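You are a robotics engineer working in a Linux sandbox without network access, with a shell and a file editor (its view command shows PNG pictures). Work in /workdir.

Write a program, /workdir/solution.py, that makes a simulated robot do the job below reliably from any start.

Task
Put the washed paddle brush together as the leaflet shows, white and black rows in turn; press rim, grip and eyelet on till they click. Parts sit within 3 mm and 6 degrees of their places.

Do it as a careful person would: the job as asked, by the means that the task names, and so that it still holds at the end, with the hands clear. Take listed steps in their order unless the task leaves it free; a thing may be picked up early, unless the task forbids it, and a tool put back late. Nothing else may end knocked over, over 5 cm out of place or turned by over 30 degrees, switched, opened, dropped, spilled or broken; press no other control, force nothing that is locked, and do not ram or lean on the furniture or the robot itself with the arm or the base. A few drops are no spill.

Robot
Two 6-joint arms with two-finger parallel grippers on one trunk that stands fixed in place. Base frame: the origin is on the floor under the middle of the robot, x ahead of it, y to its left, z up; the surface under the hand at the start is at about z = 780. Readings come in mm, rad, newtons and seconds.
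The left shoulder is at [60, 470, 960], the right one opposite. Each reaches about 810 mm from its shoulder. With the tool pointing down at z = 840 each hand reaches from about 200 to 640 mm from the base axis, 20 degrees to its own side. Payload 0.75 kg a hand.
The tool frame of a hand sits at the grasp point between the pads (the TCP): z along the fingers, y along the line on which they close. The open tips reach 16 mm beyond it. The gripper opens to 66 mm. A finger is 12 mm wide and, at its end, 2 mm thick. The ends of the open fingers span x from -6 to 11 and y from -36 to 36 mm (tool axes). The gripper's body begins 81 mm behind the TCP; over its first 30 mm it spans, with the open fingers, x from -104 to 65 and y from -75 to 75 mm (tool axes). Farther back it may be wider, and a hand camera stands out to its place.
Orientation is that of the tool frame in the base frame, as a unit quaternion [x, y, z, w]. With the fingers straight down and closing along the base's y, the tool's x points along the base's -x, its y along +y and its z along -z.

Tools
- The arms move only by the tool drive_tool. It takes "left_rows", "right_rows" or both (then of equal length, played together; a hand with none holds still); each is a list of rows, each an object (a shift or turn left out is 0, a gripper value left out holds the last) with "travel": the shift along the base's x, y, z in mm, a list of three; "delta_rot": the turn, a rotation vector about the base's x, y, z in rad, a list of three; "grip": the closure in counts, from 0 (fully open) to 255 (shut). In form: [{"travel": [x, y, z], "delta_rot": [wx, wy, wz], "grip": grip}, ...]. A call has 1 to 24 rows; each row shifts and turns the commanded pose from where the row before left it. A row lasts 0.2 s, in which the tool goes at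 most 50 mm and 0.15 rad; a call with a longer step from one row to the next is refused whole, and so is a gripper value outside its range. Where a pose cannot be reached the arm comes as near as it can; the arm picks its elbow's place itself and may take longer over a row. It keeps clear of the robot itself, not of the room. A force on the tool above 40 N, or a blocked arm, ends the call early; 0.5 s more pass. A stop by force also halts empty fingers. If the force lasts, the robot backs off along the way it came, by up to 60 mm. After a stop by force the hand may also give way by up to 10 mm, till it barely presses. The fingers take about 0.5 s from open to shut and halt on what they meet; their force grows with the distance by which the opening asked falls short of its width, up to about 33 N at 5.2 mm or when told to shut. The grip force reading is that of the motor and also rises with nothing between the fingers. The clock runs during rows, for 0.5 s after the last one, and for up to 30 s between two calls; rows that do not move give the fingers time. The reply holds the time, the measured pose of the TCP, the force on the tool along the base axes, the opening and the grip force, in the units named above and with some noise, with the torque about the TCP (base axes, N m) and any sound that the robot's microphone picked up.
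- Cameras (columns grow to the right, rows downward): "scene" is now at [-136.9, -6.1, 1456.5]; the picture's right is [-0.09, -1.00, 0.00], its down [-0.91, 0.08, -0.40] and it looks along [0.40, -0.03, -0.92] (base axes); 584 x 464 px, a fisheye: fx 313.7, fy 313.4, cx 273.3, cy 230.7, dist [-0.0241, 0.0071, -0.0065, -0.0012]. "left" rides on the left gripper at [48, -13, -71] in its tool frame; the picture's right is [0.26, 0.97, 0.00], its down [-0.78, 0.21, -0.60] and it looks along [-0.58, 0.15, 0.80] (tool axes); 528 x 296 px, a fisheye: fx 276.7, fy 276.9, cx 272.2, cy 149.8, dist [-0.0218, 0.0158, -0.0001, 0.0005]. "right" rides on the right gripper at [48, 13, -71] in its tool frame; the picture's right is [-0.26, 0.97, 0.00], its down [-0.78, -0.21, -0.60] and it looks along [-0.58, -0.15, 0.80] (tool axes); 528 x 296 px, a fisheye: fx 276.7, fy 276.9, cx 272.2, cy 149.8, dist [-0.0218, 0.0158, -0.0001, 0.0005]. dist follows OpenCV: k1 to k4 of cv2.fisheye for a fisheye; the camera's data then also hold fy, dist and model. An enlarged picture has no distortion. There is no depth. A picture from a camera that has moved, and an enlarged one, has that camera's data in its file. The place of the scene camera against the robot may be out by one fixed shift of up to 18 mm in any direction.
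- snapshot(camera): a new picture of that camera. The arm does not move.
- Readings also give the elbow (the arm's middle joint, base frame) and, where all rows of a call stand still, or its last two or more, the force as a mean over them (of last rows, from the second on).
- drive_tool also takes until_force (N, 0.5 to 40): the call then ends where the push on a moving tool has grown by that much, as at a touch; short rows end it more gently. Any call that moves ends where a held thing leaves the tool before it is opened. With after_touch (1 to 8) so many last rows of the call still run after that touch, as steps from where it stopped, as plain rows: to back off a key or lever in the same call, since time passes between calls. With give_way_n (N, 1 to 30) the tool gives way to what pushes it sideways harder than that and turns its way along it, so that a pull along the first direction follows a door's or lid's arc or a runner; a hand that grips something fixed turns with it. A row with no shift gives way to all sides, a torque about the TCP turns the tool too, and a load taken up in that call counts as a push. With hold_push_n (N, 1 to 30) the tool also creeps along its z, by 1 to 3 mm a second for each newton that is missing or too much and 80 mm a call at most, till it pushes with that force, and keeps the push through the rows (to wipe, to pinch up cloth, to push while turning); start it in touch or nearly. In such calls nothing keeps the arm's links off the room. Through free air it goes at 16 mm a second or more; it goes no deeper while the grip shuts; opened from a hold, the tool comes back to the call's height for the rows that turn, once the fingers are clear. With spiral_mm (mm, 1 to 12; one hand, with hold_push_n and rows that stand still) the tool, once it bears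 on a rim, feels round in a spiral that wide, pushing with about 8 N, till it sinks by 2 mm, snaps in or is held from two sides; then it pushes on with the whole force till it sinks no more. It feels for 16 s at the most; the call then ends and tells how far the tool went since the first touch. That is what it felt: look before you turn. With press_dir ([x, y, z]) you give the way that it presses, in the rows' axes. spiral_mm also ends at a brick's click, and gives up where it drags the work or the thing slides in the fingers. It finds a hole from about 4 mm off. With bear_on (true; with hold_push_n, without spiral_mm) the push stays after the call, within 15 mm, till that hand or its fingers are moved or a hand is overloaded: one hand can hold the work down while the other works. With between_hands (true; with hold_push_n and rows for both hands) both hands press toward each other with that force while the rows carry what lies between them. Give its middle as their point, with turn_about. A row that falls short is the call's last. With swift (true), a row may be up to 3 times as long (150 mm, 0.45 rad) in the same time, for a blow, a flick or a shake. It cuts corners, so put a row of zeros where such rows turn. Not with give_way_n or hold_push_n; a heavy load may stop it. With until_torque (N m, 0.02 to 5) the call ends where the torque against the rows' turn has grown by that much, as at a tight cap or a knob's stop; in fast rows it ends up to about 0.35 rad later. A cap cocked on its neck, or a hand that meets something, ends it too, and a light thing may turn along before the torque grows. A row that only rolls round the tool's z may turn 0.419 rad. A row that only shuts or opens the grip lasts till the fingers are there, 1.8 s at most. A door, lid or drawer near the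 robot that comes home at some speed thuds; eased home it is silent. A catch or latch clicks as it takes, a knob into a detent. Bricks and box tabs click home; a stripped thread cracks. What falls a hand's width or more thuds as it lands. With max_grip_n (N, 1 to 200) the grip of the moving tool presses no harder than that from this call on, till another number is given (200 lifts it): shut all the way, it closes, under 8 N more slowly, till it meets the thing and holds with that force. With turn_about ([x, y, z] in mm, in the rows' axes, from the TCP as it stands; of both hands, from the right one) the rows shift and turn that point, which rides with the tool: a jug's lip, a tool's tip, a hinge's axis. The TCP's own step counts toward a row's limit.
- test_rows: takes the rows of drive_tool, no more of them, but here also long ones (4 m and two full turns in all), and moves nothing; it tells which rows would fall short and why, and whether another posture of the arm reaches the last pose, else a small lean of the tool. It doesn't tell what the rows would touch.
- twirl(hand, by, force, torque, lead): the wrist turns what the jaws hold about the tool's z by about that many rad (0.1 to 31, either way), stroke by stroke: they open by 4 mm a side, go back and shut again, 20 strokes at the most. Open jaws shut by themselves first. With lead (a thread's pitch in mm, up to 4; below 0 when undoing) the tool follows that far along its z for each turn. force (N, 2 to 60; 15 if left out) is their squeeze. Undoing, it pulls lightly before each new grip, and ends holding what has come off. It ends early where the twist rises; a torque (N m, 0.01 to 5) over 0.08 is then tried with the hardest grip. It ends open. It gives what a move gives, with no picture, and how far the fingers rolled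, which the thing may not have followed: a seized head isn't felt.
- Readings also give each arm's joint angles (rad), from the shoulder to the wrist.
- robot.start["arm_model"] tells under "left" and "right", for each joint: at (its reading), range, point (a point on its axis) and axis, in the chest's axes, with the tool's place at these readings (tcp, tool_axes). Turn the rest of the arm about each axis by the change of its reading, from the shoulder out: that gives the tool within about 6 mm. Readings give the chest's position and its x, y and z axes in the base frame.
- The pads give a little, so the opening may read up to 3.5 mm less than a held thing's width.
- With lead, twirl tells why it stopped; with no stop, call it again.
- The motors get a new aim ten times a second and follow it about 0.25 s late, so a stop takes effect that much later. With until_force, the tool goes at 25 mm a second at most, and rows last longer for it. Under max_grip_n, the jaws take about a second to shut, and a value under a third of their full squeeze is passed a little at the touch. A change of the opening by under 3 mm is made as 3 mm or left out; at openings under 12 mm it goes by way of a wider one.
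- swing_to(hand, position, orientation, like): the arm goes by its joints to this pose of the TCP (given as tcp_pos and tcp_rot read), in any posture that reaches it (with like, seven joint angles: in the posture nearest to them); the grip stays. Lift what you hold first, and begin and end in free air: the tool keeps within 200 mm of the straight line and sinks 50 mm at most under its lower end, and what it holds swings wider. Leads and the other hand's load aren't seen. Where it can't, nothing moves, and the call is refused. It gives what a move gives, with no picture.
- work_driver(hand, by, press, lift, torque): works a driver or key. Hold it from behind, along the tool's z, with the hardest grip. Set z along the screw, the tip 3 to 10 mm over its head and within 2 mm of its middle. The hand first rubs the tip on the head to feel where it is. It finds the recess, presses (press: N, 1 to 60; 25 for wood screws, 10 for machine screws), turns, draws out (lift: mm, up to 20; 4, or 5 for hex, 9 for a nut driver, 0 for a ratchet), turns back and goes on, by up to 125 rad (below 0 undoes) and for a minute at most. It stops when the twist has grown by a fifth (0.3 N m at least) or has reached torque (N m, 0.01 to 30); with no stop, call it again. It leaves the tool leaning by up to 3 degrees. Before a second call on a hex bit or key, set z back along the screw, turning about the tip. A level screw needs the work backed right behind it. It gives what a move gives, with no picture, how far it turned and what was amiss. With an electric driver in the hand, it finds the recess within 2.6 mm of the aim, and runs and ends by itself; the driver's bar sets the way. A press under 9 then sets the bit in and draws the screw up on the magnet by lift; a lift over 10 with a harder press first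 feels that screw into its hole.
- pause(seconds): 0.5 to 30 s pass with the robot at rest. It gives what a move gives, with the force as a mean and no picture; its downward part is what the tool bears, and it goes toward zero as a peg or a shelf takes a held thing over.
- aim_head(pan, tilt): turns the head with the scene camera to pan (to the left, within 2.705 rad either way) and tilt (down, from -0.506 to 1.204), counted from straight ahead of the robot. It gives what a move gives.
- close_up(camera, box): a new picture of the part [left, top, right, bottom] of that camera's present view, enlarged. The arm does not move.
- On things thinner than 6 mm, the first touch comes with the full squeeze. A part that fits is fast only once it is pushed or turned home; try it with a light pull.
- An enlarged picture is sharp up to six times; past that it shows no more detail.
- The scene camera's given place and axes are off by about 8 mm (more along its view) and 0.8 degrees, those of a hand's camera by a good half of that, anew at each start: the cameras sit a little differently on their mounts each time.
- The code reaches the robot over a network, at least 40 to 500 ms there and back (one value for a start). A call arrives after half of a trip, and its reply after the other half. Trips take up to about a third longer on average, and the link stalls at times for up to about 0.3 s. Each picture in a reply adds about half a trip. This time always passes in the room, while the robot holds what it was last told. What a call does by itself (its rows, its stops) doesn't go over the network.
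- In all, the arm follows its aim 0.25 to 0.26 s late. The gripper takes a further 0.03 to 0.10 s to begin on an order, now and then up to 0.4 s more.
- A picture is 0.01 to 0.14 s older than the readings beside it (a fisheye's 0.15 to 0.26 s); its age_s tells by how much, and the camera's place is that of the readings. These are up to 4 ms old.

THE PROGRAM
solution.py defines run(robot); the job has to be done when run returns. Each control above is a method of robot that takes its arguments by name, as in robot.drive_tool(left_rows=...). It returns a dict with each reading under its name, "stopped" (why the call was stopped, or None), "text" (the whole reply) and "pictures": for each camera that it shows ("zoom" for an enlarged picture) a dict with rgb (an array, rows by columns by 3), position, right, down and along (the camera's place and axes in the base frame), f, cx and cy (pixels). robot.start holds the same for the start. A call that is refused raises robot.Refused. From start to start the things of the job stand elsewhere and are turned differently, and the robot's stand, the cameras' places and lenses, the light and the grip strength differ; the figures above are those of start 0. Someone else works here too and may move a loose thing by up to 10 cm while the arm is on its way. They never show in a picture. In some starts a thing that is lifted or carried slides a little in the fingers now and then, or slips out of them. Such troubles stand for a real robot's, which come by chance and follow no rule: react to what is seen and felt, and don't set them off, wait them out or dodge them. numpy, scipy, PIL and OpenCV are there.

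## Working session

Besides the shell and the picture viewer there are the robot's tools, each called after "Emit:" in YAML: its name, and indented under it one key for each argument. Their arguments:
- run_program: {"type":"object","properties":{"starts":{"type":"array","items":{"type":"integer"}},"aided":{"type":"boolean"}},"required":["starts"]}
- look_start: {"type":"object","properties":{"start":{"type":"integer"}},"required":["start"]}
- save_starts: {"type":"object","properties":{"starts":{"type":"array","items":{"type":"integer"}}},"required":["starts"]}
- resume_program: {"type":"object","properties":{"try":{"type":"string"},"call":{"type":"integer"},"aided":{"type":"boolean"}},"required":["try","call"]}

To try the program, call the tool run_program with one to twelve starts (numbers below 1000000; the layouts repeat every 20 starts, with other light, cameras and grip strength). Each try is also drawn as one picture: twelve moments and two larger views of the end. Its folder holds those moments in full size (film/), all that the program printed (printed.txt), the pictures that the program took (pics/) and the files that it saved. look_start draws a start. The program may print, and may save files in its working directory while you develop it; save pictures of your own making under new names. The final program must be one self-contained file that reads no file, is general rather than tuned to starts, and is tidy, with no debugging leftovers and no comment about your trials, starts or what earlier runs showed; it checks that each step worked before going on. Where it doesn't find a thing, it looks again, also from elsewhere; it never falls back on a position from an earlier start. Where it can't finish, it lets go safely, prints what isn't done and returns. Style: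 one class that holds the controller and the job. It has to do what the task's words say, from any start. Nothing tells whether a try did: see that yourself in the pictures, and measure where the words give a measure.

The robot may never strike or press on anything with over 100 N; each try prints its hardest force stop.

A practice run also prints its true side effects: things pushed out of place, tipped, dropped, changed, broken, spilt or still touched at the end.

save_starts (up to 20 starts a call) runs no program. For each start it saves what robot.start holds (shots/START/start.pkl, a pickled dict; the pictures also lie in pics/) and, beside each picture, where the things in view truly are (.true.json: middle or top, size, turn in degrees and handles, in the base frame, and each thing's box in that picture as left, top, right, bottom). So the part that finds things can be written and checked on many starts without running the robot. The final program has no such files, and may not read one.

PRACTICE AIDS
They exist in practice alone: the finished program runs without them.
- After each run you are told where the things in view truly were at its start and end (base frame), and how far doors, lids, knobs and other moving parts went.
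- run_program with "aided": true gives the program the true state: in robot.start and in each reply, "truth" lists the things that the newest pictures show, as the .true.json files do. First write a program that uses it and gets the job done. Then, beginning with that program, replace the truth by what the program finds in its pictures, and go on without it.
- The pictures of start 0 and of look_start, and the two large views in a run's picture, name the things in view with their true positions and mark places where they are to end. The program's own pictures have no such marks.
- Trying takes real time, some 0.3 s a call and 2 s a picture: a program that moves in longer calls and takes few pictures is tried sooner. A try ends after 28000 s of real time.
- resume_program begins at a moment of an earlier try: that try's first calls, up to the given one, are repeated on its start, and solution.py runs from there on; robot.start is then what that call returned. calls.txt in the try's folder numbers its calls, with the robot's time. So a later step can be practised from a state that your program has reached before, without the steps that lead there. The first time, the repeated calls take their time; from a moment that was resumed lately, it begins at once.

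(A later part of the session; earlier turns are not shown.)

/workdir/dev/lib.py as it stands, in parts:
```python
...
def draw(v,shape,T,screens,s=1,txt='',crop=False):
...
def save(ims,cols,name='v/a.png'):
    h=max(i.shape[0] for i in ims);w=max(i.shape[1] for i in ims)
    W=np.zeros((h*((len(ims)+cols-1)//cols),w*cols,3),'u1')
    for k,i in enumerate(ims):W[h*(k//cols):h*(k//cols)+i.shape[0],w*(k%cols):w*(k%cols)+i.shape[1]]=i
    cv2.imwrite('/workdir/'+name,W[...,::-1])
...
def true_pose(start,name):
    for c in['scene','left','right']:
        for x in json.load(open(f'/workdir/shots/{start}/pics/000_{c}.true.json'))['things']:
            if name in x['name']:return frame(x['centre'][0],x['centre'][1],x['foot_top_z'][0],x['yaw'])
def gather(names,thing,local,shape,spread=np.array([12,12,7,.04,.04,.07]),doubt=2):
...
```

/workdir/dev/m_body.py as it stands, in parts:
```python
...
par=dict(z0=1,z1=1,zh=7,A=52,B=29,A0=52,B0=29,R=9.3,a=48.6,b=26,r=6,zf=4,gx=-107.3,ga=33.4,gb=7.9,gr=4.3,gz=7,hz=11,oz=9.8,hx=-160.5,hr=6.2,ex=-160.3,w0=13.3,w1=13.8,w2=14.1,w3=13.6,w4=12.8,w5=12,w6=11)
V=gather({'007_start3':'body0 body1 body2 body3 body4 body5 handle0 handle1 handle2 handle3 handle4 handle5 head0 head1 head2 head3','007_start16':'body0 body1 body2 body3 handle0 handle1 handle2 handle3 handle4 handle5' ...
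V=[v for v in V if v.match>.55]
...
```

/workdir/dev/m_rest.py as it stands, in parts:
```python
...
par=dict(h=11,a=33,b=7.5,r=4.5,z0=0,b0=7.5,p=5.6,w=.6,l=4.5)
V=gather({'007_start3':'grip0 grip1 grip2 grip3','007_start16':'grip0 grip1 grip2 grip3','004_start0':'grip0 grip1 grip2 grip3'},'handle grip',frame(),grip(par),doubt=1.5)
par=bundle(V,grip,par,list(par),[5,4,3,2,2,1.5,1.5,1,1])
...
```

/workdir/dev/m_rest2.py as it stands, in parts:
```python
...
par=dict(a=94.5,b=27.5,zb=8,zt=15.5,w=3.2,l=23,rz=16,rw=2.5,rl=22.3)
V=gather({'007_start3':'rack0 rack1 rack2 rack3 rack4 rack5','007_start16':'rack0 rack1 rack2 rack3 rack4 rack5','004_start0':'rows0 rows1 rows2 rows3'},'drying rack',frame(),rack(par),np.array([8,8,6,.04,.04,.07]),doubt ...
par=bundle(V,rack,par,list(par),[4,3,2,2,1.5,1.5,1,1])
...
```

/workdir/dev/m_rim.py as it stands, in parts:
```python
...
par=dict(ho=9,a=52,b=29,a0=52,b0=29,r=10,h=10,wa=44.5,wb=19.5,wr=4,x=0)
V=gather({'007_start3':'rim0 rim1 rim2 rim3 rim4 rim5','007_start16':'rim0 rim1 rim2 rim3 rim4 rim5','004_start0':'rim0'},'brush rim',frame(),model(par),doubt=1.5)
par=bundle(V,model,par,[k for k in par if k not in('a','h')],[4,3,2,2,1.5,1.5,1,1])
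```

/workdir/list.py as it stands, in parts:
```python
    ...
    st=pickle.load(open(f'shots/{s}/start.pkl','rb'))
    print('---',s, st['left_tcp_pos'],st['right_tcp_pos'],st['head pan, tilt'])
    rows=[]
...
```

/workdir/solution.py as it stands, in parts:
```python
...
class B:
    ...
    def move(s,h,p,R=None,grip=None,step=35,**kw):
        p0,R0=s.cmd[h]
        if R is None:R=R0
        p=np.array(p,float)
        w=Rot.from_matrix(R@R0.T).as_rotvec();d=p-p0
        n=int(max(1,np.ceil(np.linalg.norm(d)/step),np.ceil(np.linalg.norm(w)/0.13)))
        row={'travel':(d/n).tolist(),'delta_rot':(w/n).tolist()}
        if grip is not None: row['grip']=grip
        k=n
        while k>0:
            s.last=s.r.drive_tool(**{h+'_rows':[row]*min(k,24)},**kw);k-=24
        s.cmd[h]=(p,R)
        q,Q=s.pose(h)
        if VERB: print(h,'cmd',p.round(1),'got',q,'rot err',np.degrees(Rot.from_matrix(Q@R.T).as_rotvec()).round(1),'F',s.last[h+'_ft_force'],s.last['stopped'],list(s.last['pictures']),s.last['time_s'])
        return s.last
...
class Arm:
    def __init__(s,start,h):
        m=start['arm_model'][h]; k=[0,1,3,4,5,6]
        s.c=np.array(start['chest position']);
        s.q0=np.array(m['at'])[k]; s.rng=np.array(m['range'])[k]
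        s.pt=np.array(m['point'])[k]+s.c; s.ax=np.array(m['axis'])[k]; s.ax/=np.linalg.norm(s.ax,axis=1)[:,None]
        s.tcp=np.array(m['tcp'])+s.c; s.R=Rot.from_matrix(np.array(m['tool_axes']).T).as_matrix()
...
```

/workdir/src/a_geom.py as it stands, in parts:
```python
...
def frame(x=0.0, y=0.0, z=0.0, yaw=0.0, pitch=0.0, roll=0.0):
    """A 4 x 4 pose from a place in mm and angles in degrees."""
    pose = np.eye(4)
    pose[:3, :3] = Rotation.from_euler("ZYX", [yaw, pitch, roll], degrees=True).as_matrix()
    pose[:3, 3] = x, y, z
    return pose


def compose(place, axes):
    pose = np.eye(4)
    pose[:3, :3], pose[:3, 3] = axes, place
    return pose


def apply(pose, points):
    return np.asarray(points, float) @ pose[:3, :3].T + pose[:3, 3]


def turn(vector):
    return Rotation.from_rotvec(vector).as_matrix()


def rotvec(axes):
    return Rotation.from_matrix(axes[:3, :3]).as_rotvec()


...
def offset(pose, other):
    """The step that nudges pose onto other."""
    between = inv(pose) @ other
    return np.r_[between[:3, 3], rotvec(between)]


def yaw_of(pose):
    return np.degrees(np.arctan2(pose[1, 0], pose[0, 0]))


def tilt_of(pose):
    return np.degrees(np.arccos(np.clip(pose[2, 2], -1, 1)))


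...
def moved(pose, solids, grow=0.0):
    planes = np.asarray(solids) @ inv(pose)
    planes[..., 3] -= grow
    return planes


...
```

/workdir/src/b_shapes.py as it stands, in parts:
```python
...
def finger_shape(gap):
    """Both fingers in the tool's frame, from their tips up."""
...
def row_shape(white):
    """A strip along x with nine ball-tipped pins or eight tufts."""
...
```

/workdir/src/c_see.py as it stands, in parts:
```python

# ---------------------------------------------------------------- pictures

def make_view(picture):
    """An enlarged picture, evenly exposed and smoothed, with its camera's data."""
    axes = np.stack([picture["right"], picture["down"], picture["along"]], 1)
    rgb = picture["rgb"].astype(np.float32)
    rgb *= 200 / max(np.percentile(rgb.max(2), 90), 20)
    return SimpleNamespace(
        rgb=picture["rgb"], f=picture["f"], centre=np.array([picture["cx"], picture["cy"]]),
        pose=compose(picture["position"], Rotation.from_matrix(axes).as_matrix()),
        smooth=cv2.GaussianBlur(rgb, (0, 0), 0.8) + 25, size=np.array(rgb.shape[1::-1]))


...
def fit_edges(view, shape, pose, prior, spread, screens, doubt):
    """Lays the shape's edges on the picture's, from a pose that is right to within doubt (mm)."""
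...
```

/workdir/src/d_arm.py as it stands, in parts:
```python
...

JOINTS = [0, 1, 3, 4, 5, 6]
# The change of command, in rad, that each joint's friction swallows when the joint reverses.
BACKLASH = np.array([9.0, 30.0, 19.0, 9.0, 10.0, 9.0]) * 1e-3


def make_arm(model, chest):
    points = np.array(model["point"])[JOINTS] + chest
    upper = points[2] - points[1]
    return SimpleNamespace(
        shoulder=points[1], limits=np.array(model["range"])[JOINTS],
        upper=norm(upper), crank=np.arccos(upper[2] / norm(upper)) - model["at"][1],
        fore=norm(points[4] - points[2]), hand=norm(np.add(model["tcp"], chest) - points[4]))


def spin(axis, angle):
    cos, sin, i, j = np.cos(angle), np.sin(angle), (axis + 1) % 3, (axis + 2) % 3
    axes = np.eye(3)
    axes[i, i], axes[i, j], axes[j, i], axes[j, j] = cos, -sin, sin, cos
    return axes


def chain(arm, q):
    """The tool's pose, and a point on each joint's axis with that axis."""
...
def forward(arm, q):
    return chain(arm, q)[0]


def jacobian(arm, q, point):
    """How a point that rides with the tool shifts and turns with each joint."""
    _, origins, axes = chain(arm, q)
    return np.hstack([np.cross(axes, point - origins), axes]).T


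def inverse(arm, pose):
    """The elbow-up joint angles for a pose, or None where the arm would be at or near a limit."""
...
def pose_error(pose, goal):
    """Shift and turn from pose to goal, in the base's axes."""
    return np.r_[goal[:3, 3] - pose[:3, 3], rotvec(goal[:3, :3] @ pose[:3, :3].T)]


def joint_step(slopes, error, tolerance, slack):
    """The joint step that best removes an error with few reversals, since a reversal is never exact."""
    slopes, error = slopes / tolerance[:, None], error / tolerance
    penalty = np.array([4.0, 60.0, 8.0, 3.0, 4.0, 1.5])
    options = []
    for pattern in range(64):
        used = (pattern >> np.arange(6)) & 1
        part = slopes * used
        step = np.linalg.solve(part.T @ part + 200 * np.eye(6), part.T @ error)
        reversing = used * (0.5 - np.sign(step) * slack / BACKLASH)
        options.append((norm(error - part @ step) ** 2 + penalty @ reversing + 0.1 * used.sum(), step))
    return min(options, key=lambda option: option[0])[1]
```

```bash
cd /workdir; python3 - <<'EOF'
s=open('src/d_arm.py').read()
s=s.replace('''# The change of command, in rad, that each joint's friction swallows when the joint reverses.
BACKLASH = np.array([9.0, 30.0, 19.0, 9.0, 10.0, 9.0]) * 1e-3
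''','')
s=s.replace('''def make_arm(model, chest):
    points = np.array(model["point"])[JOINTS] + chest
    upper = points[2] - points[1]
    return SimpleNamespace(
        shoulder=points[1], limits=np.array(model["range"])[JOINTS],
        upper=norm(upper), crank=np.arccos(upper[2] / norm(upper)) - model["at"][1],
        fore=norm(points[4] - points[2]), hand=norm(np.add(model["tcp"], chest) - points[4]))
''','''def make_arm(start, name):
    """An arm's links, its camera, and what is learnt about it while it works."""
    model, chest = start["arm_model"][name], start["chest position"]
    points = np.array(model["point"])[JOINTS] + chest
    upper, mirror = points[2] - points[1], -np.sign(model["axis"][0][2])
    mount = inv(read_pose(start, name)) @ camera_pose(start["pictures"][name])
    return SimpleNamespace(
        name=name, shoulder=points[1], limits=np.array(model["range"])[JOINTS],
        signs=np.array([mirror, 1, 1, mirror, 1, mirror]),
        upper=norm(upper), crank=np.arccos(upper[2] / norm(upper)) - model["at"][1],
        fore=norm(points[4] - points[2]), hand=norm(np.add(model["tcp"], chest) - points[4]),
        lens=start["pictures"][name], given_mount=mount, mount=mount,
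        aim=None, side=np.zeros(6), bias=np.zeros(6), bias_cov=np.diag(BIAS_SPREAD ** 2), held=None)


def read_pose(reply, name):
    return compose(reply[name + "_tcp_pos"], Rotation.from_quat(reply[name + "_tcp_rot"]).as_matrix())
''')
s=s.replace('JOINTS = [0, 1, 3, 4, 5, 6]\n','''JOINTS = [0, 1, 3, 4, 5, 6]
BIAS_SPREAD = np.array([0.012, 0.01, 0.012, 0.03, 0.04, 0.06])
''')
s=s[:s.index('def joint_step')]+'''def friction(arm, q):
    """By how much each joint's command leads it at rest: the middle of its dead band, and half the band."""
    origins = chain(arm, q)[1]
    load = np.hypot(*(origins[3] - origins[0])[:2]) / 400
    middle = np.array([0, 3.5 - 21.5 * load, -4, 0, -3, 0])
    return middle * 1e-3, np.array([4.5, 1.5 + 12.5 * load, 9 * load, 4.5, 5, 4.5]) * 1e-3


def straight_path(arm, start, end, stride):
    """Joint angles that take the tool along a straight line, the wrist rolling the way that it can."""
    first, last = forward(arm, start), forward(arm, end)
    roll = start[5] - end[5]
    swing = rotvec(last[:3, :3] @ spin(2, -roll) @ first[:3, :3].T)
    shift = last[:3, 3] - first[:3, 3]
    count = int(np.ceil(max(norm(shift) / stride, norm(swing + roll * first[:3, 2]) / 0.135, 1e-6)))
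    steps = np.r_[0.5, np.ones(count - 1), 0.5] if count > 1 else np.ones(1)
    shares = np.cumsum(steps) / steps.sum()
    path = [inverse(arm, compose(first[:3, 3] + share * shift,
                                 turn(share * swing) @ first[:3, :3] @ spin(2, share * roll))) for share in shares]
    return start + shares[:, None] * (end - start) if any(q is None for q in path) else np.array(path)


def joint_step(slopes, error, tolerance, side):
    """The joint step that best removes an error with few reversals, since a reversal is never exact."""
    slopes, error = slopes / tolerance[:, None], error / tolerance
    penalty = np.array([4.0, 40.0, 8.0, 3.0, 4.0, 1.5])
    options = []
    for pattern in range(64):
        used = (pattern >> np.arange(6)) & 1
        part = slopes * used
        step = np.linalg.solve(part.T @ part + 200 * np.eye(6), part.T @ error)
        reversing = used * (1 - np.sign(step) * side) / 2
        options.append((norm(error - part @ step) ** 2 + penalty @ reversing + 0.1 * used.sum(), step))
    return min(options, key=lambda option: option[0])[1]
'''
open('src/d_arm.py','w').write(s)
s=open('src/c_see.py').read()
s=s.replace('''def make_view(picture):''','''def camera_pose(picture):
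    axes = np.stack([picture["right"], picture["down"], picture["along"]], 1)
    return compose(picture["position"], Rotation.from_matrix(axes).as_matrix())


def fisheye_pixels(lens, points):
    """Where points given in the camera's axes fall in its plain picture."""
    radius = np.maximum(norm(points[:, :2], axis=1), 1e-9)
    angle = np.arctan2(radius, points[:, 2])
    bent = angle * np.polyval([*lens["dist"][::-1], 1], angle ** 2)
    return [lens["cx"], lens["cy"]] + points[:, :2] * (bent / radius)[:, None] * [lens["f"], lens["fy"]]


def make_view(picture):''').replace('''    axes = np.stack([picture["right"], picture["down"], picture["along"]], 1)
    rgb =''','''    rgb =''').replace('''        pose=compose(picture["position"], Rotation.from_matrix(axes).as_matrix()),
        smooth=''','''        pose=camera_pose(picture), smooth=''')
open('src/c_see.py','w').write(s)
EOF
cat > src/f_ctl.py <<'EOF'


# ---------------------------------------------------------------- the controller and the job

FINE = np.array([0.15, 0.15, 0.35, 0.007, 0.007, 0.003])
MEDIUM = np.array([0.4, 0.4, 0.5, 0.012, 0.012, 0.008])
ROUGH = np.array([1.0, 1.0, 1.2, 0.025, 0.025, 0.02])
DOWN = frame(pitch=180)


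class Trouble(Exception):
    """A step did not work."""


class BrushAssembler:
    def __init__(self, robot):
        self.robot, self.reply = robot, robot.start
        self.arms = [make_arm(robot.start, name) for name in ("left", "right")]
        self.things = {}
        self.clicks = 0
        self.table = 780.0

    # ------------------------------------------------------------ readings and moves

    def call(self, control, **arguments):
        self.reply = getattr(self.robot, control)(**arguments)
        self.clicks += "click" in self.reply["text"].lower()

    def joints(self, arm):
        return np.array(self.reply[arm.name + "_joint angles"])[JOINTS] * arm.signs

    def gap(self, arm):
        return self.reply[arm.name + "_finger_gap"]

    def pose(self, arm):
        """Where the fingers are, with the joints' learnt bias."""
        q = self.joints(arm)
        pose = forward(arm, q + arm.bias)
        pose[:3, 3] += self.reply[arm.name + "_tcp_pos"] - forward(arm, q)[:3, 3]
        return pose

    def set_aim(self, arm, aim):
        """Commands these joint angles exactly."""
        pose = forward(arm, aim)
        self.call("swing_to", hand=arm.name, position=pose[:3, 3].tolist(),
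                  orientation=Rotation.from_matrix(pose[:3, :3]).as_quat().tolist(),
                  like=np.insert(aim * arm.signs, 2, 0).tolist())
        arm.aim = self.joints(arm) if self.reply["stopped"] else aim

    def drive(self, arm, aims, grip=None, **options):
        """Plays a series of commanded joint angles. False if the call was stopped."""
        rows, last = [], forward(arm, arm.aim)
        for aim in aims:
            pose = forward(arm, aim)
            step = pose_error(last, pose)
            count = int(max(norm(step[:3]) / 49, norm(step[3:]) / 0.148)) + 1
            row = {"travel": (step[:3] / count).tolist(), "delta_rot": (step[3:] / count).tolist()}
            rows += [row if grip is None else {**row, "grip": grip}] * count
            last = pose
        for first in range(0, len(rows), 24):
            self.call("drive_tool", **{arm.name + "_rows": rows[first:first + 24]}, **options)
            if self.reply["stopped"]:
                arm.aim, arm.side = self.joints(arm), np.zeros(6)
                return False
        arm.aim = aims[-1]
        return True

    def travel(self, arm, *goals, stride=42, grip=None):
        """Straight moves through free air, each joint's command leading it by its friction."""
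        q, aims = self.joints(arm), []
        for goal in goals:
            end = inverse(arm, goal)
            if end is None:
                raise Trouble("a pose is out of reach")
            path = straight_path(arm, q, end - arm.bias, stride)
            for k, point in enumerate(path):
                middle, half = friction(arm, point)
                moving = np.abs(point - q) > 0.002
                side = np.where(moving, np.sign(point - q), arm.side)
                if k == 0 and side[1] != arm.side[1]:
                    aims.append(q + middle + side * half)
                aims.append(point + middle + side * half)
                q, arm.side = point, side
        if not self.drive(arm, aims, grip):
            raise Trouble("a move was stopped: " + self.reply["stopped"])

    def settle(self, arm, goal, tolerance, point=(0, 0, 0), tries=10):
        """Brings a point of the tool onto its place in the goal pose by small joint steps."""
        lever = frame(*point)
        for _ in range(tries):
            q, pose = self.joints(arm), self.pose(arm) @ lever
            error = pose_error(pose, goal @ lever)
            step = joint_step(jacobian(arm, q + arm.bias, pose[:3, 3]), error, tolerance, arm.side)
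            if norm(error / tolerance) < 1.8 or not step.any():
                return True
            side = np.where(step != 0, np.sign(step), arm.side)
            self.set_aim(arm, arm.aim + 0.9 * step + 0.75 * (side - arm.side) * friction(arm, q)[1])
            arm.side = side
        return False

    def shift(self, arm, step, stride=4.0):
        """A short move from where the tool rests, with the joints kept in step."""
        q, pose = self.joints(arm), self.pose(arm)
        change = np.linalg.solve(jacobian(arm, q + arm.bias, pose[:3, 3]), np.r_[step, 0, 0, 0])
        side = np.where(np.abs(change) > 0.002, np.sign(change), arm.side)
        start = arm.aim + (side - arm.side) * friction(arm, q)[1] * 0.85
        count = max(1, int(norm(step) / stride))
        arm.side = side
        return self.drive(arm, [start + change * (k + 1) / count for k in range(count)])

    def set_gap(self, arm, gap):
        self.drive(arm, [arm.aim], grip=grip_counts(gap))

    # ------------------------------------------------------------ seeing with the hands

    def close_up(self, camera, lens, points):
        """An enlarged picture round points given in the camera's axes."""
        limit = np.array(lens["rgb"].shape[1::-1])
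        where = fisheye_pixels(lens, points)
        where = where[((where > -15) & (where < limit + 15)).all(1)]
        if not len(where):
            raise Trouble("nothing to look at is in view")
        low, high = np.maximum(where.min(0) - 10, 0), np.minimum(where.max(0) + 10, limit)
        reply = self.robot.close_up(camera=camera, box=[int(value) for value in (*low, *high)])
        return make_view(reply["pictures"]["zoom"])

    def calibrate(self, arm):
        """Finds where the camera truly sits from its picture of the open fingers."""
        fingers, prior = finger_shape(self.gap(arm)), inv(arm.given_mount)
        view = self.close_up(arm.name, arm.lens, apply(prior, fingers.edges[:, :3] * [1.5, 1.2, 1.3]))
        spread = np.array([5, 5, 5, 0.008, 0.008, 0.008])
        fit = max((fit_edges(view, fingers, prior, prior, spread, [], 5.0) for _ in range(3)),
                  key=lambda fit: fit.match)
        arm.mount = inv(fit.pose)
        return fit.match > 0.7

    def shoot(self, arm, points):
        """A close-up of points in the base frame, placed by the hand's corrected pose."""
        camera = self.pose(arm) @ arm.mount
        view = self.close_up(arm.name, arm.lens, apply(inv(camera), points))
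        view.pose = camera
        return view

    def find(self, arm, view, thing, spread, screens=()):
        """Fits a thing in a hand's picture near where it is thought to be."""
        into = inv(view.pose)
        solids = [moved(inv(arm.mount), finger_shape(self.gap(arm)).solids, 0.6)]
        solids += [moved(into @ other.pose, other.shape.solids, 0.5) for other in screens]
        fit = locate(view, thing.shape, into @ thing.pose, np.array(spread), np.vstack(solids))
        fit.pose = view.pose @ fit.pose
        return fit

    def learn_bias(self, arm, seen, known, spread):
        """Kalman step on the joints' bias from a thing seen where something is known of its pose."""
        slopes = jacobian(arm, self.joints(arm) + arm.bias, seen[:3, 3])
        cov = arm.bias_cov + np.diag((0.25 * BIAS_SPREAD) ** 2)
        gain = cov @ slopes.T @ inv(slopes @ cov @ slopes.T + np.diag(np.square(spread)))
        before = self.pose(arm)
        arm.bias = arm.bias + gain @ pose_error(seen, known)
        arm.bias_cov = cov - gain @ slopes @ cov
        return self.pose(arm) @ inv(before) @ seen


def grip_counts(gap):
    return int(np.clip(round(255 - gap * 3.86), 0, 255))
EOF
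cat > dev/debug.py <<'EOF'

import pickle as _pk, sys as _sys, traceback as _tb
np.set_printoptions(suppress=True,linewidth=170,precision=2)
def _bright(rgb):return np.clip(255*(rgb/np.percentile(rgb,99.5))**.8,0,255).astype('u1')
class Dbg(BrushAssembler):
    def __init__(s,robot):
        s.log=open('log.txt','w');s.moves=[];s.nview=0;s.nfit=0;s.fits=[];s.ncall=0
        super().__init__(robot)
    def say(s,*a):
        print('%.0f'%s.reply['time_s'],*a,file=s.log,flush=True)
    def call(s,c,**k):
        super().call(c,**k);s.ncall+=1;r=s.reply
        s.moves.append((c,_sys._getframe(2).f_code.co_name,[(None if a.aim is None else a.aim.copy(),a.side.copy(),a.bias.copy()) for a in s.arms],{x:y for x,y in r.items() if x not in('pictures','arm_model','text','truth')}))
        extra=[l for l in r['text'].split('\n') if not l.startswith(('time_s','left','right','chest','head pan'))]
        if extra or r['stopped']:s.say('   !',c,r['stopped'],extra)
    def close_up(s,*a):
        v=super().close_up(*a);s.nview+=1;s.ncall+=1;v.n=s.nview;return v
    def settle(s,arm,goal,tol,point=(0,0,0),**k):
        n=s.ncall;e0=pose_error(s.pose(arm)@frame(*point),goal@frame(*point));ok=super().settle(arm,goal,tol,point,**k);e=pose_error(s.pose(arm)@frame(*point),goal@frame(*point))
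        s.say('   settle',s.ncall-n,ok,np.r_[e0[:3],np.degrees(e0[3:])].round(1),'->',np.r_[e[:3],np.degrees(e[3:])]);return ok
    def find(s,arm,view,thing,spread,screens=(),**k):
        global locate
        L=locate;got=[]
        def spy(*a,**kw):
            f=L(*a,**kw);got.append((a,f.pose.copy()));return f
        locate=spy
        try:fit=super().find(arm,view,thing,spread,screens,**k)
        finally:locate=L
        (v,sh,prior,sp,scr),T=got[-1];s.nfit+=1;o=offset(prior,T)
        s.say(' fit',s.nfit,arm.name[0],thing.name,'m %.2f sh %.2f'%(fit.match,fit.share),'sp %.1f'%sp[0],np.r_[o[:3],np.degrees(o[3:])])
        s.fits.append(dict(n=s.nfit,view=view.n,name=thing.name,f=v.f,centre=v.centre,cam=v.pose,shape=sh,prior=prior,spread=sp,screens=scr,pose=T,match=fit.match))
        cv2.imwrite('view%03d.jpg'%view.n,view.rgb[...,::-1],[1,96])
        return fit
    def dump(s):
        _pk.dump((s.moves,s.fits),open('dump.pkl','wb'))
EOF
cat > dev/exp1.py <<'EOF'

def truth_things(b):
    import re
    out={}
    for t in b.robot.start['truth']+b.seen_truth:
        T=frame(t['centre'][0],t['centre'][1],t['foot_top_z'][0],t['yaw']) if 'foot_top_z' in t else None
        for key,name,shape,loc in(('brush body','body',body_shape,frame(60.5)),('cushion','cushion',cushion_shape,frame()),('brush rim','rim',rim_shape,frame()),('handle grip','grip',grip_shape,frame()),('eyelet','eyelet',eyelet_shape,frame()),('drying rack','rack',rack_shape,frame())):
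            if key in t['name']:out[name]=SimpleNamespace(name=name,shape=shape(),pose=T@loc)
    return out
WIDE=[10,10,7,.04,.04,.07];NEAR=[2,2,2,.015,.015,.015];TIGHT=[.6,.6,.6,.006,.006,.006]
def up(T,z):return frame(z=z)@T
def level(T,z=None):return frame(T[0,3],T[1,3],T[2,3] if z is None else z,yaw_of(T))
class Exp(Dbg):
    def best(s,arm,T,x,z,pitch=0):
        G=[frame(yaw=f)@frame(-x,0,z)@DOWN@frame(pitch=pitch)@frame(z=-16) for f in(0,180)]
        return min(G,key=lambda g:abs(inverse(arm,T@g)[5]) if inverse(arm,T@g) is not None else 9)
    def sight(s,arm,thing,spread,screens=(),flat=None,near=None):
        P=apply(thing.pose,thing.shape.edges[:,:3])
        if near is not None:P=P[norm((P-s.pose(arm)[:3,3])[:,:2],axis=1)<near]
        m=spread[0];v=s.shoot(arm,np.vstack([P+d for d in([m,m,0],[-m,m,0],[m,-m,0],[-m,-m,0])]))
        f=s.find(arm,v,thing,spread,screens);T=f.pose
        if flat is not None:
            T=s.learn_bias(arm,T,level(thing.pose,flat),[12,12,2,.005,.005,.03]);s.say('   bias',np.degrees(arm.bias),'tilt',tilt_of(T))
        thing.pose=T;return v
    def held(s,arm,thing,spread,v=None):
        H=s.pose(arm);thing.pose=H@thing.inhand
        if v is None:v=s.shoot(arm,apply(thing.pose,thing.shape.edges[:,:3]))
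        f=s.find(arm,v,thing,spread);thing.pose=f.pose;thing.inhand=inv(H)@f.pose
        o=offset(thing.nominal,thing.inhand);s.say('   inhand',np.r_[o[:3],np.degrees(o[3:])],'gap',s.gap(arm))
    def goto(s,arm,T,grip=None):
        H=s.pose(arm);z=max(T[2,3],875)
        s.travel(arm,*([up(H,z-H[2,3])] if H[2,3]<z-10 else []),up(T,z+12-T[2,3]),T,grip=grip)
    def pick(s,arm,thing,G,gap,flat,ref=None,loc=np.eye(4),screens=()):
        ref=ref or thing
        s.goto(arm,up(ref.pose@loc@G,50),grip_counts(max(gap,50)));s.sight(arm,ref,WIDE,screens,flat)
        s.travel(arm,up(ref.pose@loc@G,thing.shape.size[3]+8),grip=grip_counts(gap),stride=15);s.sight(arm,ref,NEAR,screens)
        T=ref.pose@loc@G
        s.settle(arm,up(T,thing.shape.size[3]-1),MEDIUM,(0,0,16));s.travel(arm,up(T,2),stride=6);s.settle(arm,T,MEDIUM,(0,0,16))
        H=s.pose(arm);s.drive(arm,[arm.aim],grip=255);s.say('closed',s.gap(arm),s.reply[arm.name+'_grasp_force'],pose_error(H,s.pose(arm))[:3])
        thing.nominal=inv(G);thing.inhand=inv(H)@ref.pose@loc
        s.held(arm,thing,[1,1,.6,.02,.02,.02])
        H=s.pose(arm);s.travel(arm,up(H,10),stride=4);s.say('lift10',pose_error(H,s.pose(arm))[:3]);s.travel(arm,up(H,40),stride=15)
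        s.held(arm,thing,TIGHT)
    def insert(s,arm,thing,ref,loc,depth,flat,screens=(),near=None,first=25):
        def goal(h):return up(ref.pose@loc,depth+h)@inv(thing.inhand)
        s.goto(arm,goal(first+20));thing.pose=s.pose(arm)@thing.inhand;s.sight(arm,ref,WIDE,[thing,*screens],flat,near)
        pt=thing.inhand[:3,3]
        s.travel(arm,goal(first-10),stride=12);thing.pose=s.pose(arm)@thing.inhand;s.sight(arm,ref,NEAR,[thing,*screens],None,near)
        s.travel(arm,goal(7),stride=6);s.settle(arm,goal(4),MEDIUM,pt)
        thing.pose=s.pose(arm)@thing.inhand;v=s.sight(arm,ref,TIGHT,[thing,*screens],None,near);s.held(arm,thing,TIGHT,v)
        s.settle(arm,goal(1.3),FINE,pt,tries=14)
        thing.pose=s.pose(arm)@thing.inhand;v=s.sight(arm,ref,TIGHT,[thing,*screens],None,near);s.held(arm,thing,TIGHT,v)
        for k in range(3):
            o=offset(ref.pose@loc,s.pose(arm)@thing.inhand);s.say('at',np.r_[o[:3],np.degrees(o[3:])],s.reply[arm.name+'_ft_force'])
            if k<2:s.shift(arm,[0,0,-(depth+1.3) if k==0 else -5])
        thing.pose=s.pose(arm)@thing.inhand;v=s.sight(arm,ref,TIGHT,[thing,*screens],None,near);s.held(arm,thing,TIGHT,v)
    def release(s,arm,gap):
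        H=s.pose(arm);s.set_gap(arm,gap);s.say('open',s.gap(arm),pose_error(H,s.pose(arm))[:3]);H=s.pose(arm);s.travel(arm,up(H,12),stride=4);s.say('lift12',pose_error(H,s.pose(arm))[:3]);s.travel(arm,up(H,45),stride=15)
    def park(s,arm):
        T=frame(280,np.sign(arm.shoulder[1])*450,1000)@DOWN
        if arm.aim is None:s.set_aim(arm,inverse(arm,T))
        else:s.goto(arm,T)
def run(robot):
    b=Exp(robot);L,R=b.arms
    try:
        b.park(L);b.park(R);b.seen_truth=robot.snapshot(camera='scene')['truth'];b.things=T=truth_things(b)
        for a in b.arms:b.say('cal',b.calibrate(a),a.mount[:3,3])
        body,cu,rack=T['body'],T['cushion'],T['rack']
        G=b.best(R,cu.pose,12,5);b.pick(R,cu,G,66,780)
        loc=min([frame(z=4,yaw=f) for f in(0,180)],key=lambda l:abs(inverse(R,body.pose@l@G)[5]))
        b.insert(R,cu,body,loc,3,780);b.release(R,66);cu.pose=body.pose@loc;b.sight(R,cu,NEAR);b.sight(R,body,NEAR,[cu]);b.say('seat',offset(body.pose@loc,cu.pose))
        b.park(R);cu.pose=cu.pose@frame(yaw=round(yaw_of(inv(cu.pose)@body.pose)/180)*180)
        rows=[]
        for k,x in enumerate(RACK_SLOTS):rows.append(SimpleNamespace(name='row%d'%k,shape=row_shape(k<4),loc=frame(x,0,RACK_FLOOR,90)))
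        done=[]
        for k,sl in((0,0),(1,2),(4,1)):
            r=rows[k];G=b.best(L,rack.pose@r.loc,0,10)
            for o in rows:
                if o not in done:o.pose=rack.pose@o.loc
            b.pick(L,r,G,14,780,rack,r.loc)
            loc=min([frame(SLOTS[sl],0,SLOT_FLOOR,f) for f in(90,-90)],key=lambda l:abs(inverse(L,cu.pose@l@G)[5]))
            b.insert(L,r,cu,loc,6.5,784,done);b.release(L,9);done.append(r);b.sight(L,cu,NEAR,done)
    except Exception: b.say(_tb.format_exc());print(_tb.format_exc()[-600:])
    b.dump()
EOF
cat > build.sh <<'EOF'
#!/bin/bash
cd /workdir; cat src/[a-y]_*.py "$@" > solution.py; python3 -m py_compile solution.py
EOF
chmod +x build.sh; ./build.sh dev/debug.py dev/exp1.py
cat > dev/show.py <<'EOF'
import sys
from lib import *
def getfit(run,fits,n):
    d=[f for f in fits if f['n']==n][0];rgb=cv2.imread('/workdir/runs/%s/view%03d.jpg'%(run,d['view']))[...,::-1]
    v=make_view(dict(rgb=rgb,f=d['f'],cx=d['centre'][0],cy=d['centre'][1],position=d['cam'][:3,3],right=d['cam'][:3,0],down=d['cam'][:3,1],along=d['cam'][:3,2]));return v,d
if __name__=='__main__':
    run,cols,sc=sys.argv[1],int(sys.argv[2]),float(sys.argv[3]);moves,fits=pickle.load(open(f'/workdir/runs/{run}/dump.pkl','rb'));ims=[]
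    for n in sys.argv[4:]:
        v,d=getfit(run,fits,int(n.rstrip('cp')));ims.append(draw(v,d['shape'],d['prior'] if 'p' in n else d['pose'],d['screens'],sc,'%s %s %.2f'%(n,d['name'],d['match']),'c' in n))
    save(ims,cols)
EOF
```

```text
(no output)
```

Emit:
run_program:
  starts: [3]
  aided: true

```text
start 3: the program ran to its end; ended at 55 s after 59 calls; force stops 0; side effects: none; picture: runs/009_start3/film.png
truly, at the start (base frame, mm): paddle brush body middle [405.0, 46.0, 785.0], turned -103.0 degrees; pin row middle [335.0, 377.0, 803.0], turned -91.0 degrees; bristle row middle [332.0, 269.0, 802.0], turned -91.0 degrees; pin row middle [334.0, 350.0, 803.0], turned -91.0 degrees; bristle row middle [331.0, 242.0, 802.0], turned -91.0 degrees; pin row middle [333.0, 323.0, 803.0], turned -91.0 degrees; bristle row middle [331.0, 215.0, 802.0], turned -91.0 degrees; pin row middle [333.0, 296.0, 803.0], turned -91.0 degrees; slotted cushion middle [307.0, -20.0, 785.0], turned 73.0 degrees; brush rim middle [368.0, -185.0, 793.0], turned -90.0 degrees; handle grip middle [228.0, -252.0, 786.0], turned -34.0 degrees; hanging eyelet middle [283.0, -113.0, 796.0], turned -145.0 degrees; drying rack middle [333.0, 296.0, 788.0], turned -91.0 degrees; hairbrush middle [574.0, 340.0, 796.0], turned 1.0 degrees; hair clump middle [646.0, 342.0, 814.0]; hairbrush middle [563.0, 486.0, 796.0], turned 9.0 degrees
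truly, at the end (base frame, mm): paddle brush body middle [406.0, 46.0, 785.0], turned -103.0 degrees; pin row middle [335.0, 377.0, 803.0], turned -91.0 degrees; bristle row middle [332.0, 269.0, 802.0], turned -91.0 degrees; pin row middle [334.0, 350.0, 803.0], turned -91.0 degrees; bristle row middle [331.0, 242.0, 802.0], turned -91.0 degrees; pin row middle [333.0, 323.0, 803.0], turned -91.0 degrees; bristle row middle [331.0, 215.0, 802.0], turned -91.0 degrees; pin row middle [333.0, 296.0, 803.0], turned -91.0 degrees; slotted cushion middle [392.0, -13.0, 789.0], turned 77.0 degrees; brush rim middle [368.0, -185.0, 793.0], turned -90.0 degrees; handle grip middle [228.0, -252.0, 786.0], turned -34.0 degrees; hanging eyelet middle [283.0, -113.0, 796.0], turned -145.0 degrees; brush parts board middle [380.0, -185.0, 787.0], turned -90.0 degrees; brush leaflet middle [641.0, 13.0, 913.0], turned -86.0 degrees; drying rack middle [333.0, 296.0, 788.0], turned -91.0 degrees; hairbrush middle [563.0, 486.0, 796.0], turned 9.0 degrees
ost recent call last):
  File "solution.py", line 846, in run
    b.park(R);cu.pose=cu.pose@frame(yaw=round(yaw_of(inv(cu.pose)@body.pose)/180)*180)
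    ~~~~~~^^^
  File "solution.py", line 836, in park
    else:s.goto(arm,T)
         ~~~~~~^^^^^^^
  File "solution.py", line 806, in goto
    s.travel(arm,*([up(H,z-H[2,3])] if H[2,3]<z-10 else []),up(T,z+12-T[2,3]),T,grip=grip)
    ~~~~~~~~^^^^^^^^^^^^^^^^^^^^^^^^^^^^^^^^^^^^^^^^^^^^^^^^^^^^^^^^^^^^^^^^^^^^^^^^^^^^^^
  File "solution.py", line 648, in travel
    raise Trouble("a pose is out of reach")
<run_path>.Trouble: a pose is out of reach
```

```bash
cd /workdir; cat runs/009_start3/log.txt | cut -c1-170 | head -45; rm -f v/a.png; python3 dev/show.py 009_start3 3 0.8 1 2 3 5 6 7 8 11 13
```

```text
4 cal True [ 42.72 -10.53 -71.28]
4 cal True [ 41.18   8.93 -75.09]
8  fit 1 r cushion m 0.83 sh 0.86 sp 10.0 [-2.55 -6.6  -0.87 -0.73  2.61 -1.44]
8    bias [-0.07 -0.06 -0.04 -1.31 -2.25  1.5 ] tilt 0.08672315218884118
10  fit 2 r cushion m 0.77 sh 0.82 sp 2.0 [ 0.3  -0.17  0.93 -0.03 -0.18 -0.07]
14    settle 4 True [ 1.7 -2.2 -9.1 -0.3  0.3 -0.6] -> [-0.03  0.1  -0.15  1.23  0.27  0.07]
20    settle 6 True [ 1.2  2.4 -0.9  0.3 -0.2  0.1] -> [-0.13  0.19 -0.48  0.41 -0.41 -0.09]
22 closed 47.9 30.8 [-0.27 -0.5  -0.43]
22  fit 3 r cushion m 0.59 sh 0.79 sp 1.0 [-0.41  0.81  0.25 -0.36  0.15 -0.17]
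22    inhand [-0.23  0.95 -0.12 -0.63 -0.36 -0.27] gap 47.9
24 lift10 [ 0.38  0.71 11.85]
25  fit 4 r cushion m 0.62 sh 0.79 sp 0.6 [-0.08  0.08  0.15 -0.05  0.07 -0.01]
25    inhand [-0.31  1.03  0.03 -0.67 -0.29 -0.28] gap 47.9
27  fit 5 r body m 0.81 sh 0.34 sp 10.0 [-12.19   2.62  -1.54   0.23   0.56  -0.47]
27    bias [-0.02 -0.17 -0.01 -1.28 -1.64  1.78] tilt 0.08606655936008492
29  fit 6 r body m 0.76 sh 0.42 sp 2.0 [0.68 0.4  0.74 0.04 0.39 0.23]
35    settle 5 True [ 4.  -0.8  0.4  0.1 -0.4 -0.3] -> [ 0.33  0.07  0.31 -0.19 -0.84  0.07]
35  fit 7 r body m 0.73 sh 0.43 sp 0.6 [ 0.22  0.08 -0.    0.    0.    0.01]
35  fit 8 r cushion m 0.76 sh 0.79 sp 0.6 [-0.28  0.13  0.38 -0.03 -0.06  0.05]
35    inhand [-0.6   1.16  0.4  -0.7  -0.35 -0.23] gap 47.9
47    settle 14 False [ 0.5  0.1 -2.8 -0.2 -0.8  0. ] -> [ 0.32 -0.08  0.7   1.25 -0.24  0.28]
47  fit 9 r body m 0.63 sh 0.45 sp 0.6 [-0.52  0.14  0.1  -0.01  0.05 -0.01]
47  fit 10 r cushion m 0.70 sh 0.79 sp 0.6 [-0.01 -0.02 -0.05 -0.01  0.08  0.02]
47    inhand [-0.6   1.14  0.36 -0.72 -0.27 -0.21] gap 47.9
47 at [-0.48  0.45  3.47 -0.08  1.4  -0.25] [-3.8, -5.2, -0.3]
48 at [-0.33  0.15  2.55 -0.34  1.08 -0.22] [4.3, 4.6, 10.7]
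49 at [-0.06  0.11  2.6  -0.28  0.93 -0.25] [-1.6, -2.0, 12.0]
49  fit 11 r body m 0.69 sh 0.49 sp 0.6 [-0.61  1.01  0.04 -0.02  0.04  0.07]
49  fit 12 r cushion m 0.71 sh 0.79 sp 0.6 [-0.   -0.    0.03 -0.01  0.06  0.02]
49    inhand [-0.6   1.14  0.38 -0.73 -0.21 -0.19] gap 47.9
51 open 66.0 [-0.5  -0.6   0.16]
53 lift12 [ 0.2   1.98 15.41]
54  fit 13 r cushion m 0.75 sh 0.77 sp 2.0 [-1.28  0.25  2.24  0.08  0.59 -0.08]
54  fit 14 r body m 0.80 sh 0.55 sp 2.0 [ 0.25 -0.09  0.4  -0.11 -0.61  0.27]
54 seat [-1.1   0.17  1.83 -0.   -0.   -0.01]
54 Traceback (most recent call last):
  File "solution.py", line 846, in run
    b.park(R);cu.pose=cu.pose@frame(yaw=round(yaw_of(inv(cu.pose)@body.pose)/180)*180)
    ~~~~~~^^^
  File "solution.py", line 836, in park
    else:s.goto(arm,T)
         ~~~~~~^^^^^^^
  File "solution.py", line 806, in goto
    s.travel(arm,*([up(H,z-H[2,3])] if H[2,3]<z-10 else []),up(T,z+12-T[2,3]),T,grip=grip)
    ~~~~~~~~^^^^^^^^^^^^^^^^^^^^^^^^^^^^^^^^^^^^^^^^^^^^^^^^^^^^^^^^^^^^^^^^^^^^^^^^^^^^^^
```

View /workdir/v/a.png

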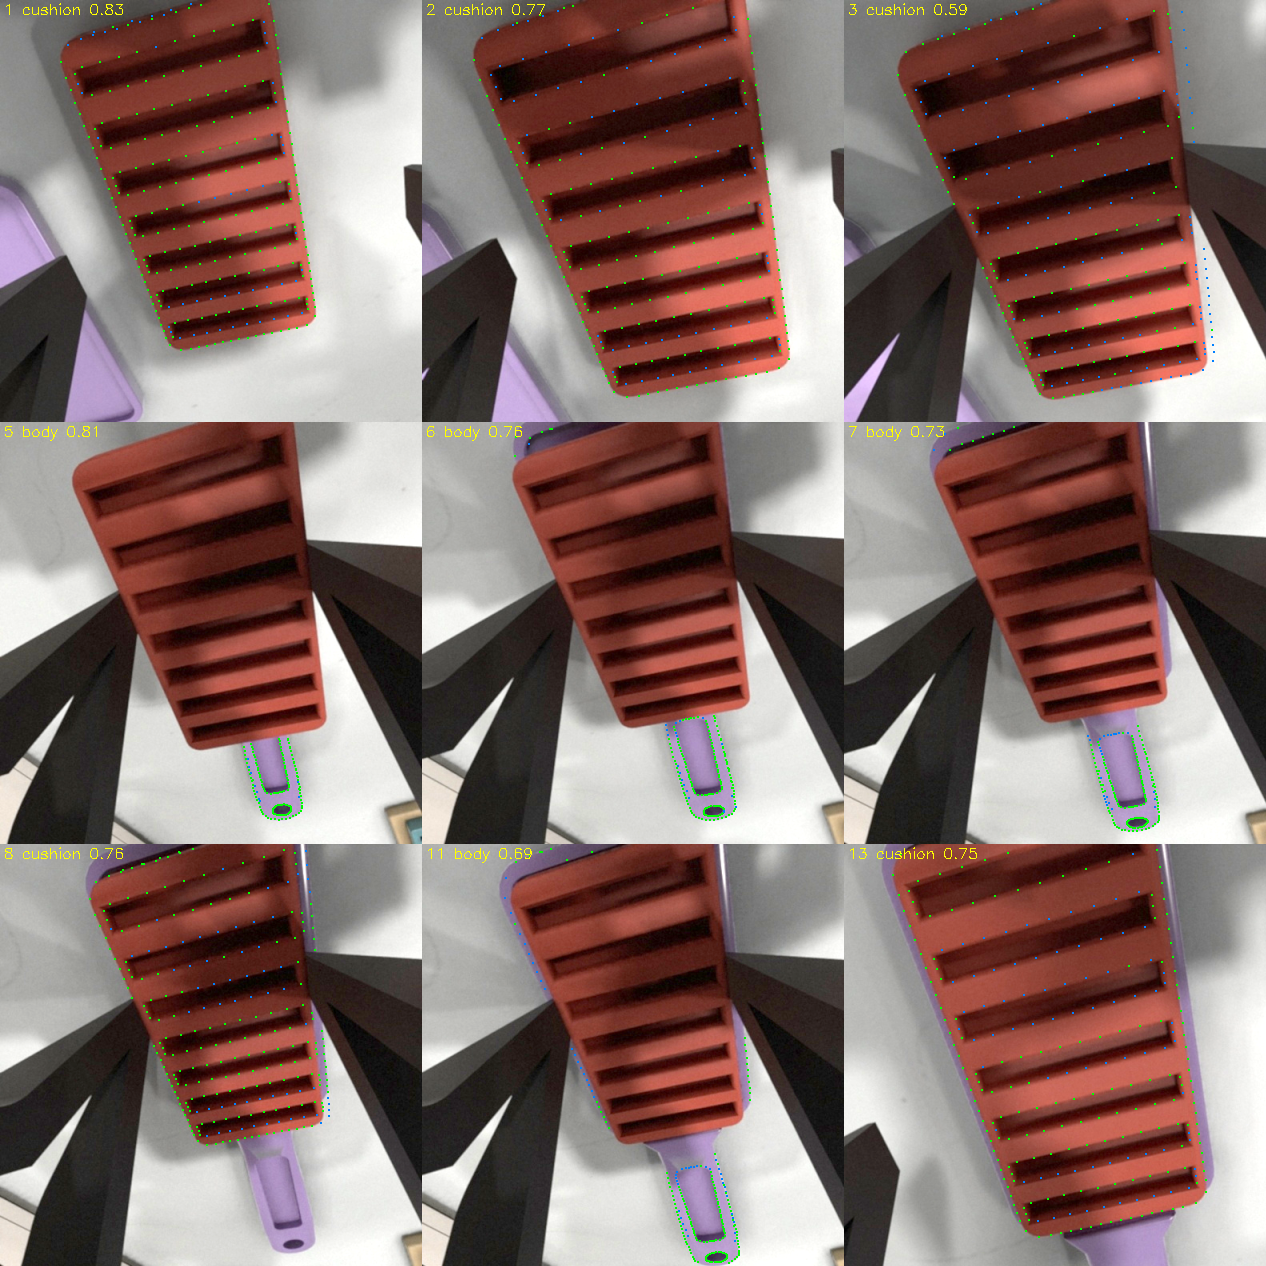

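```bash
cd /workdir; rm -f v/a.png; python3 dev/show.py 009_start3 2 1.35 2 4 13 14
```

```text
(no output)
```

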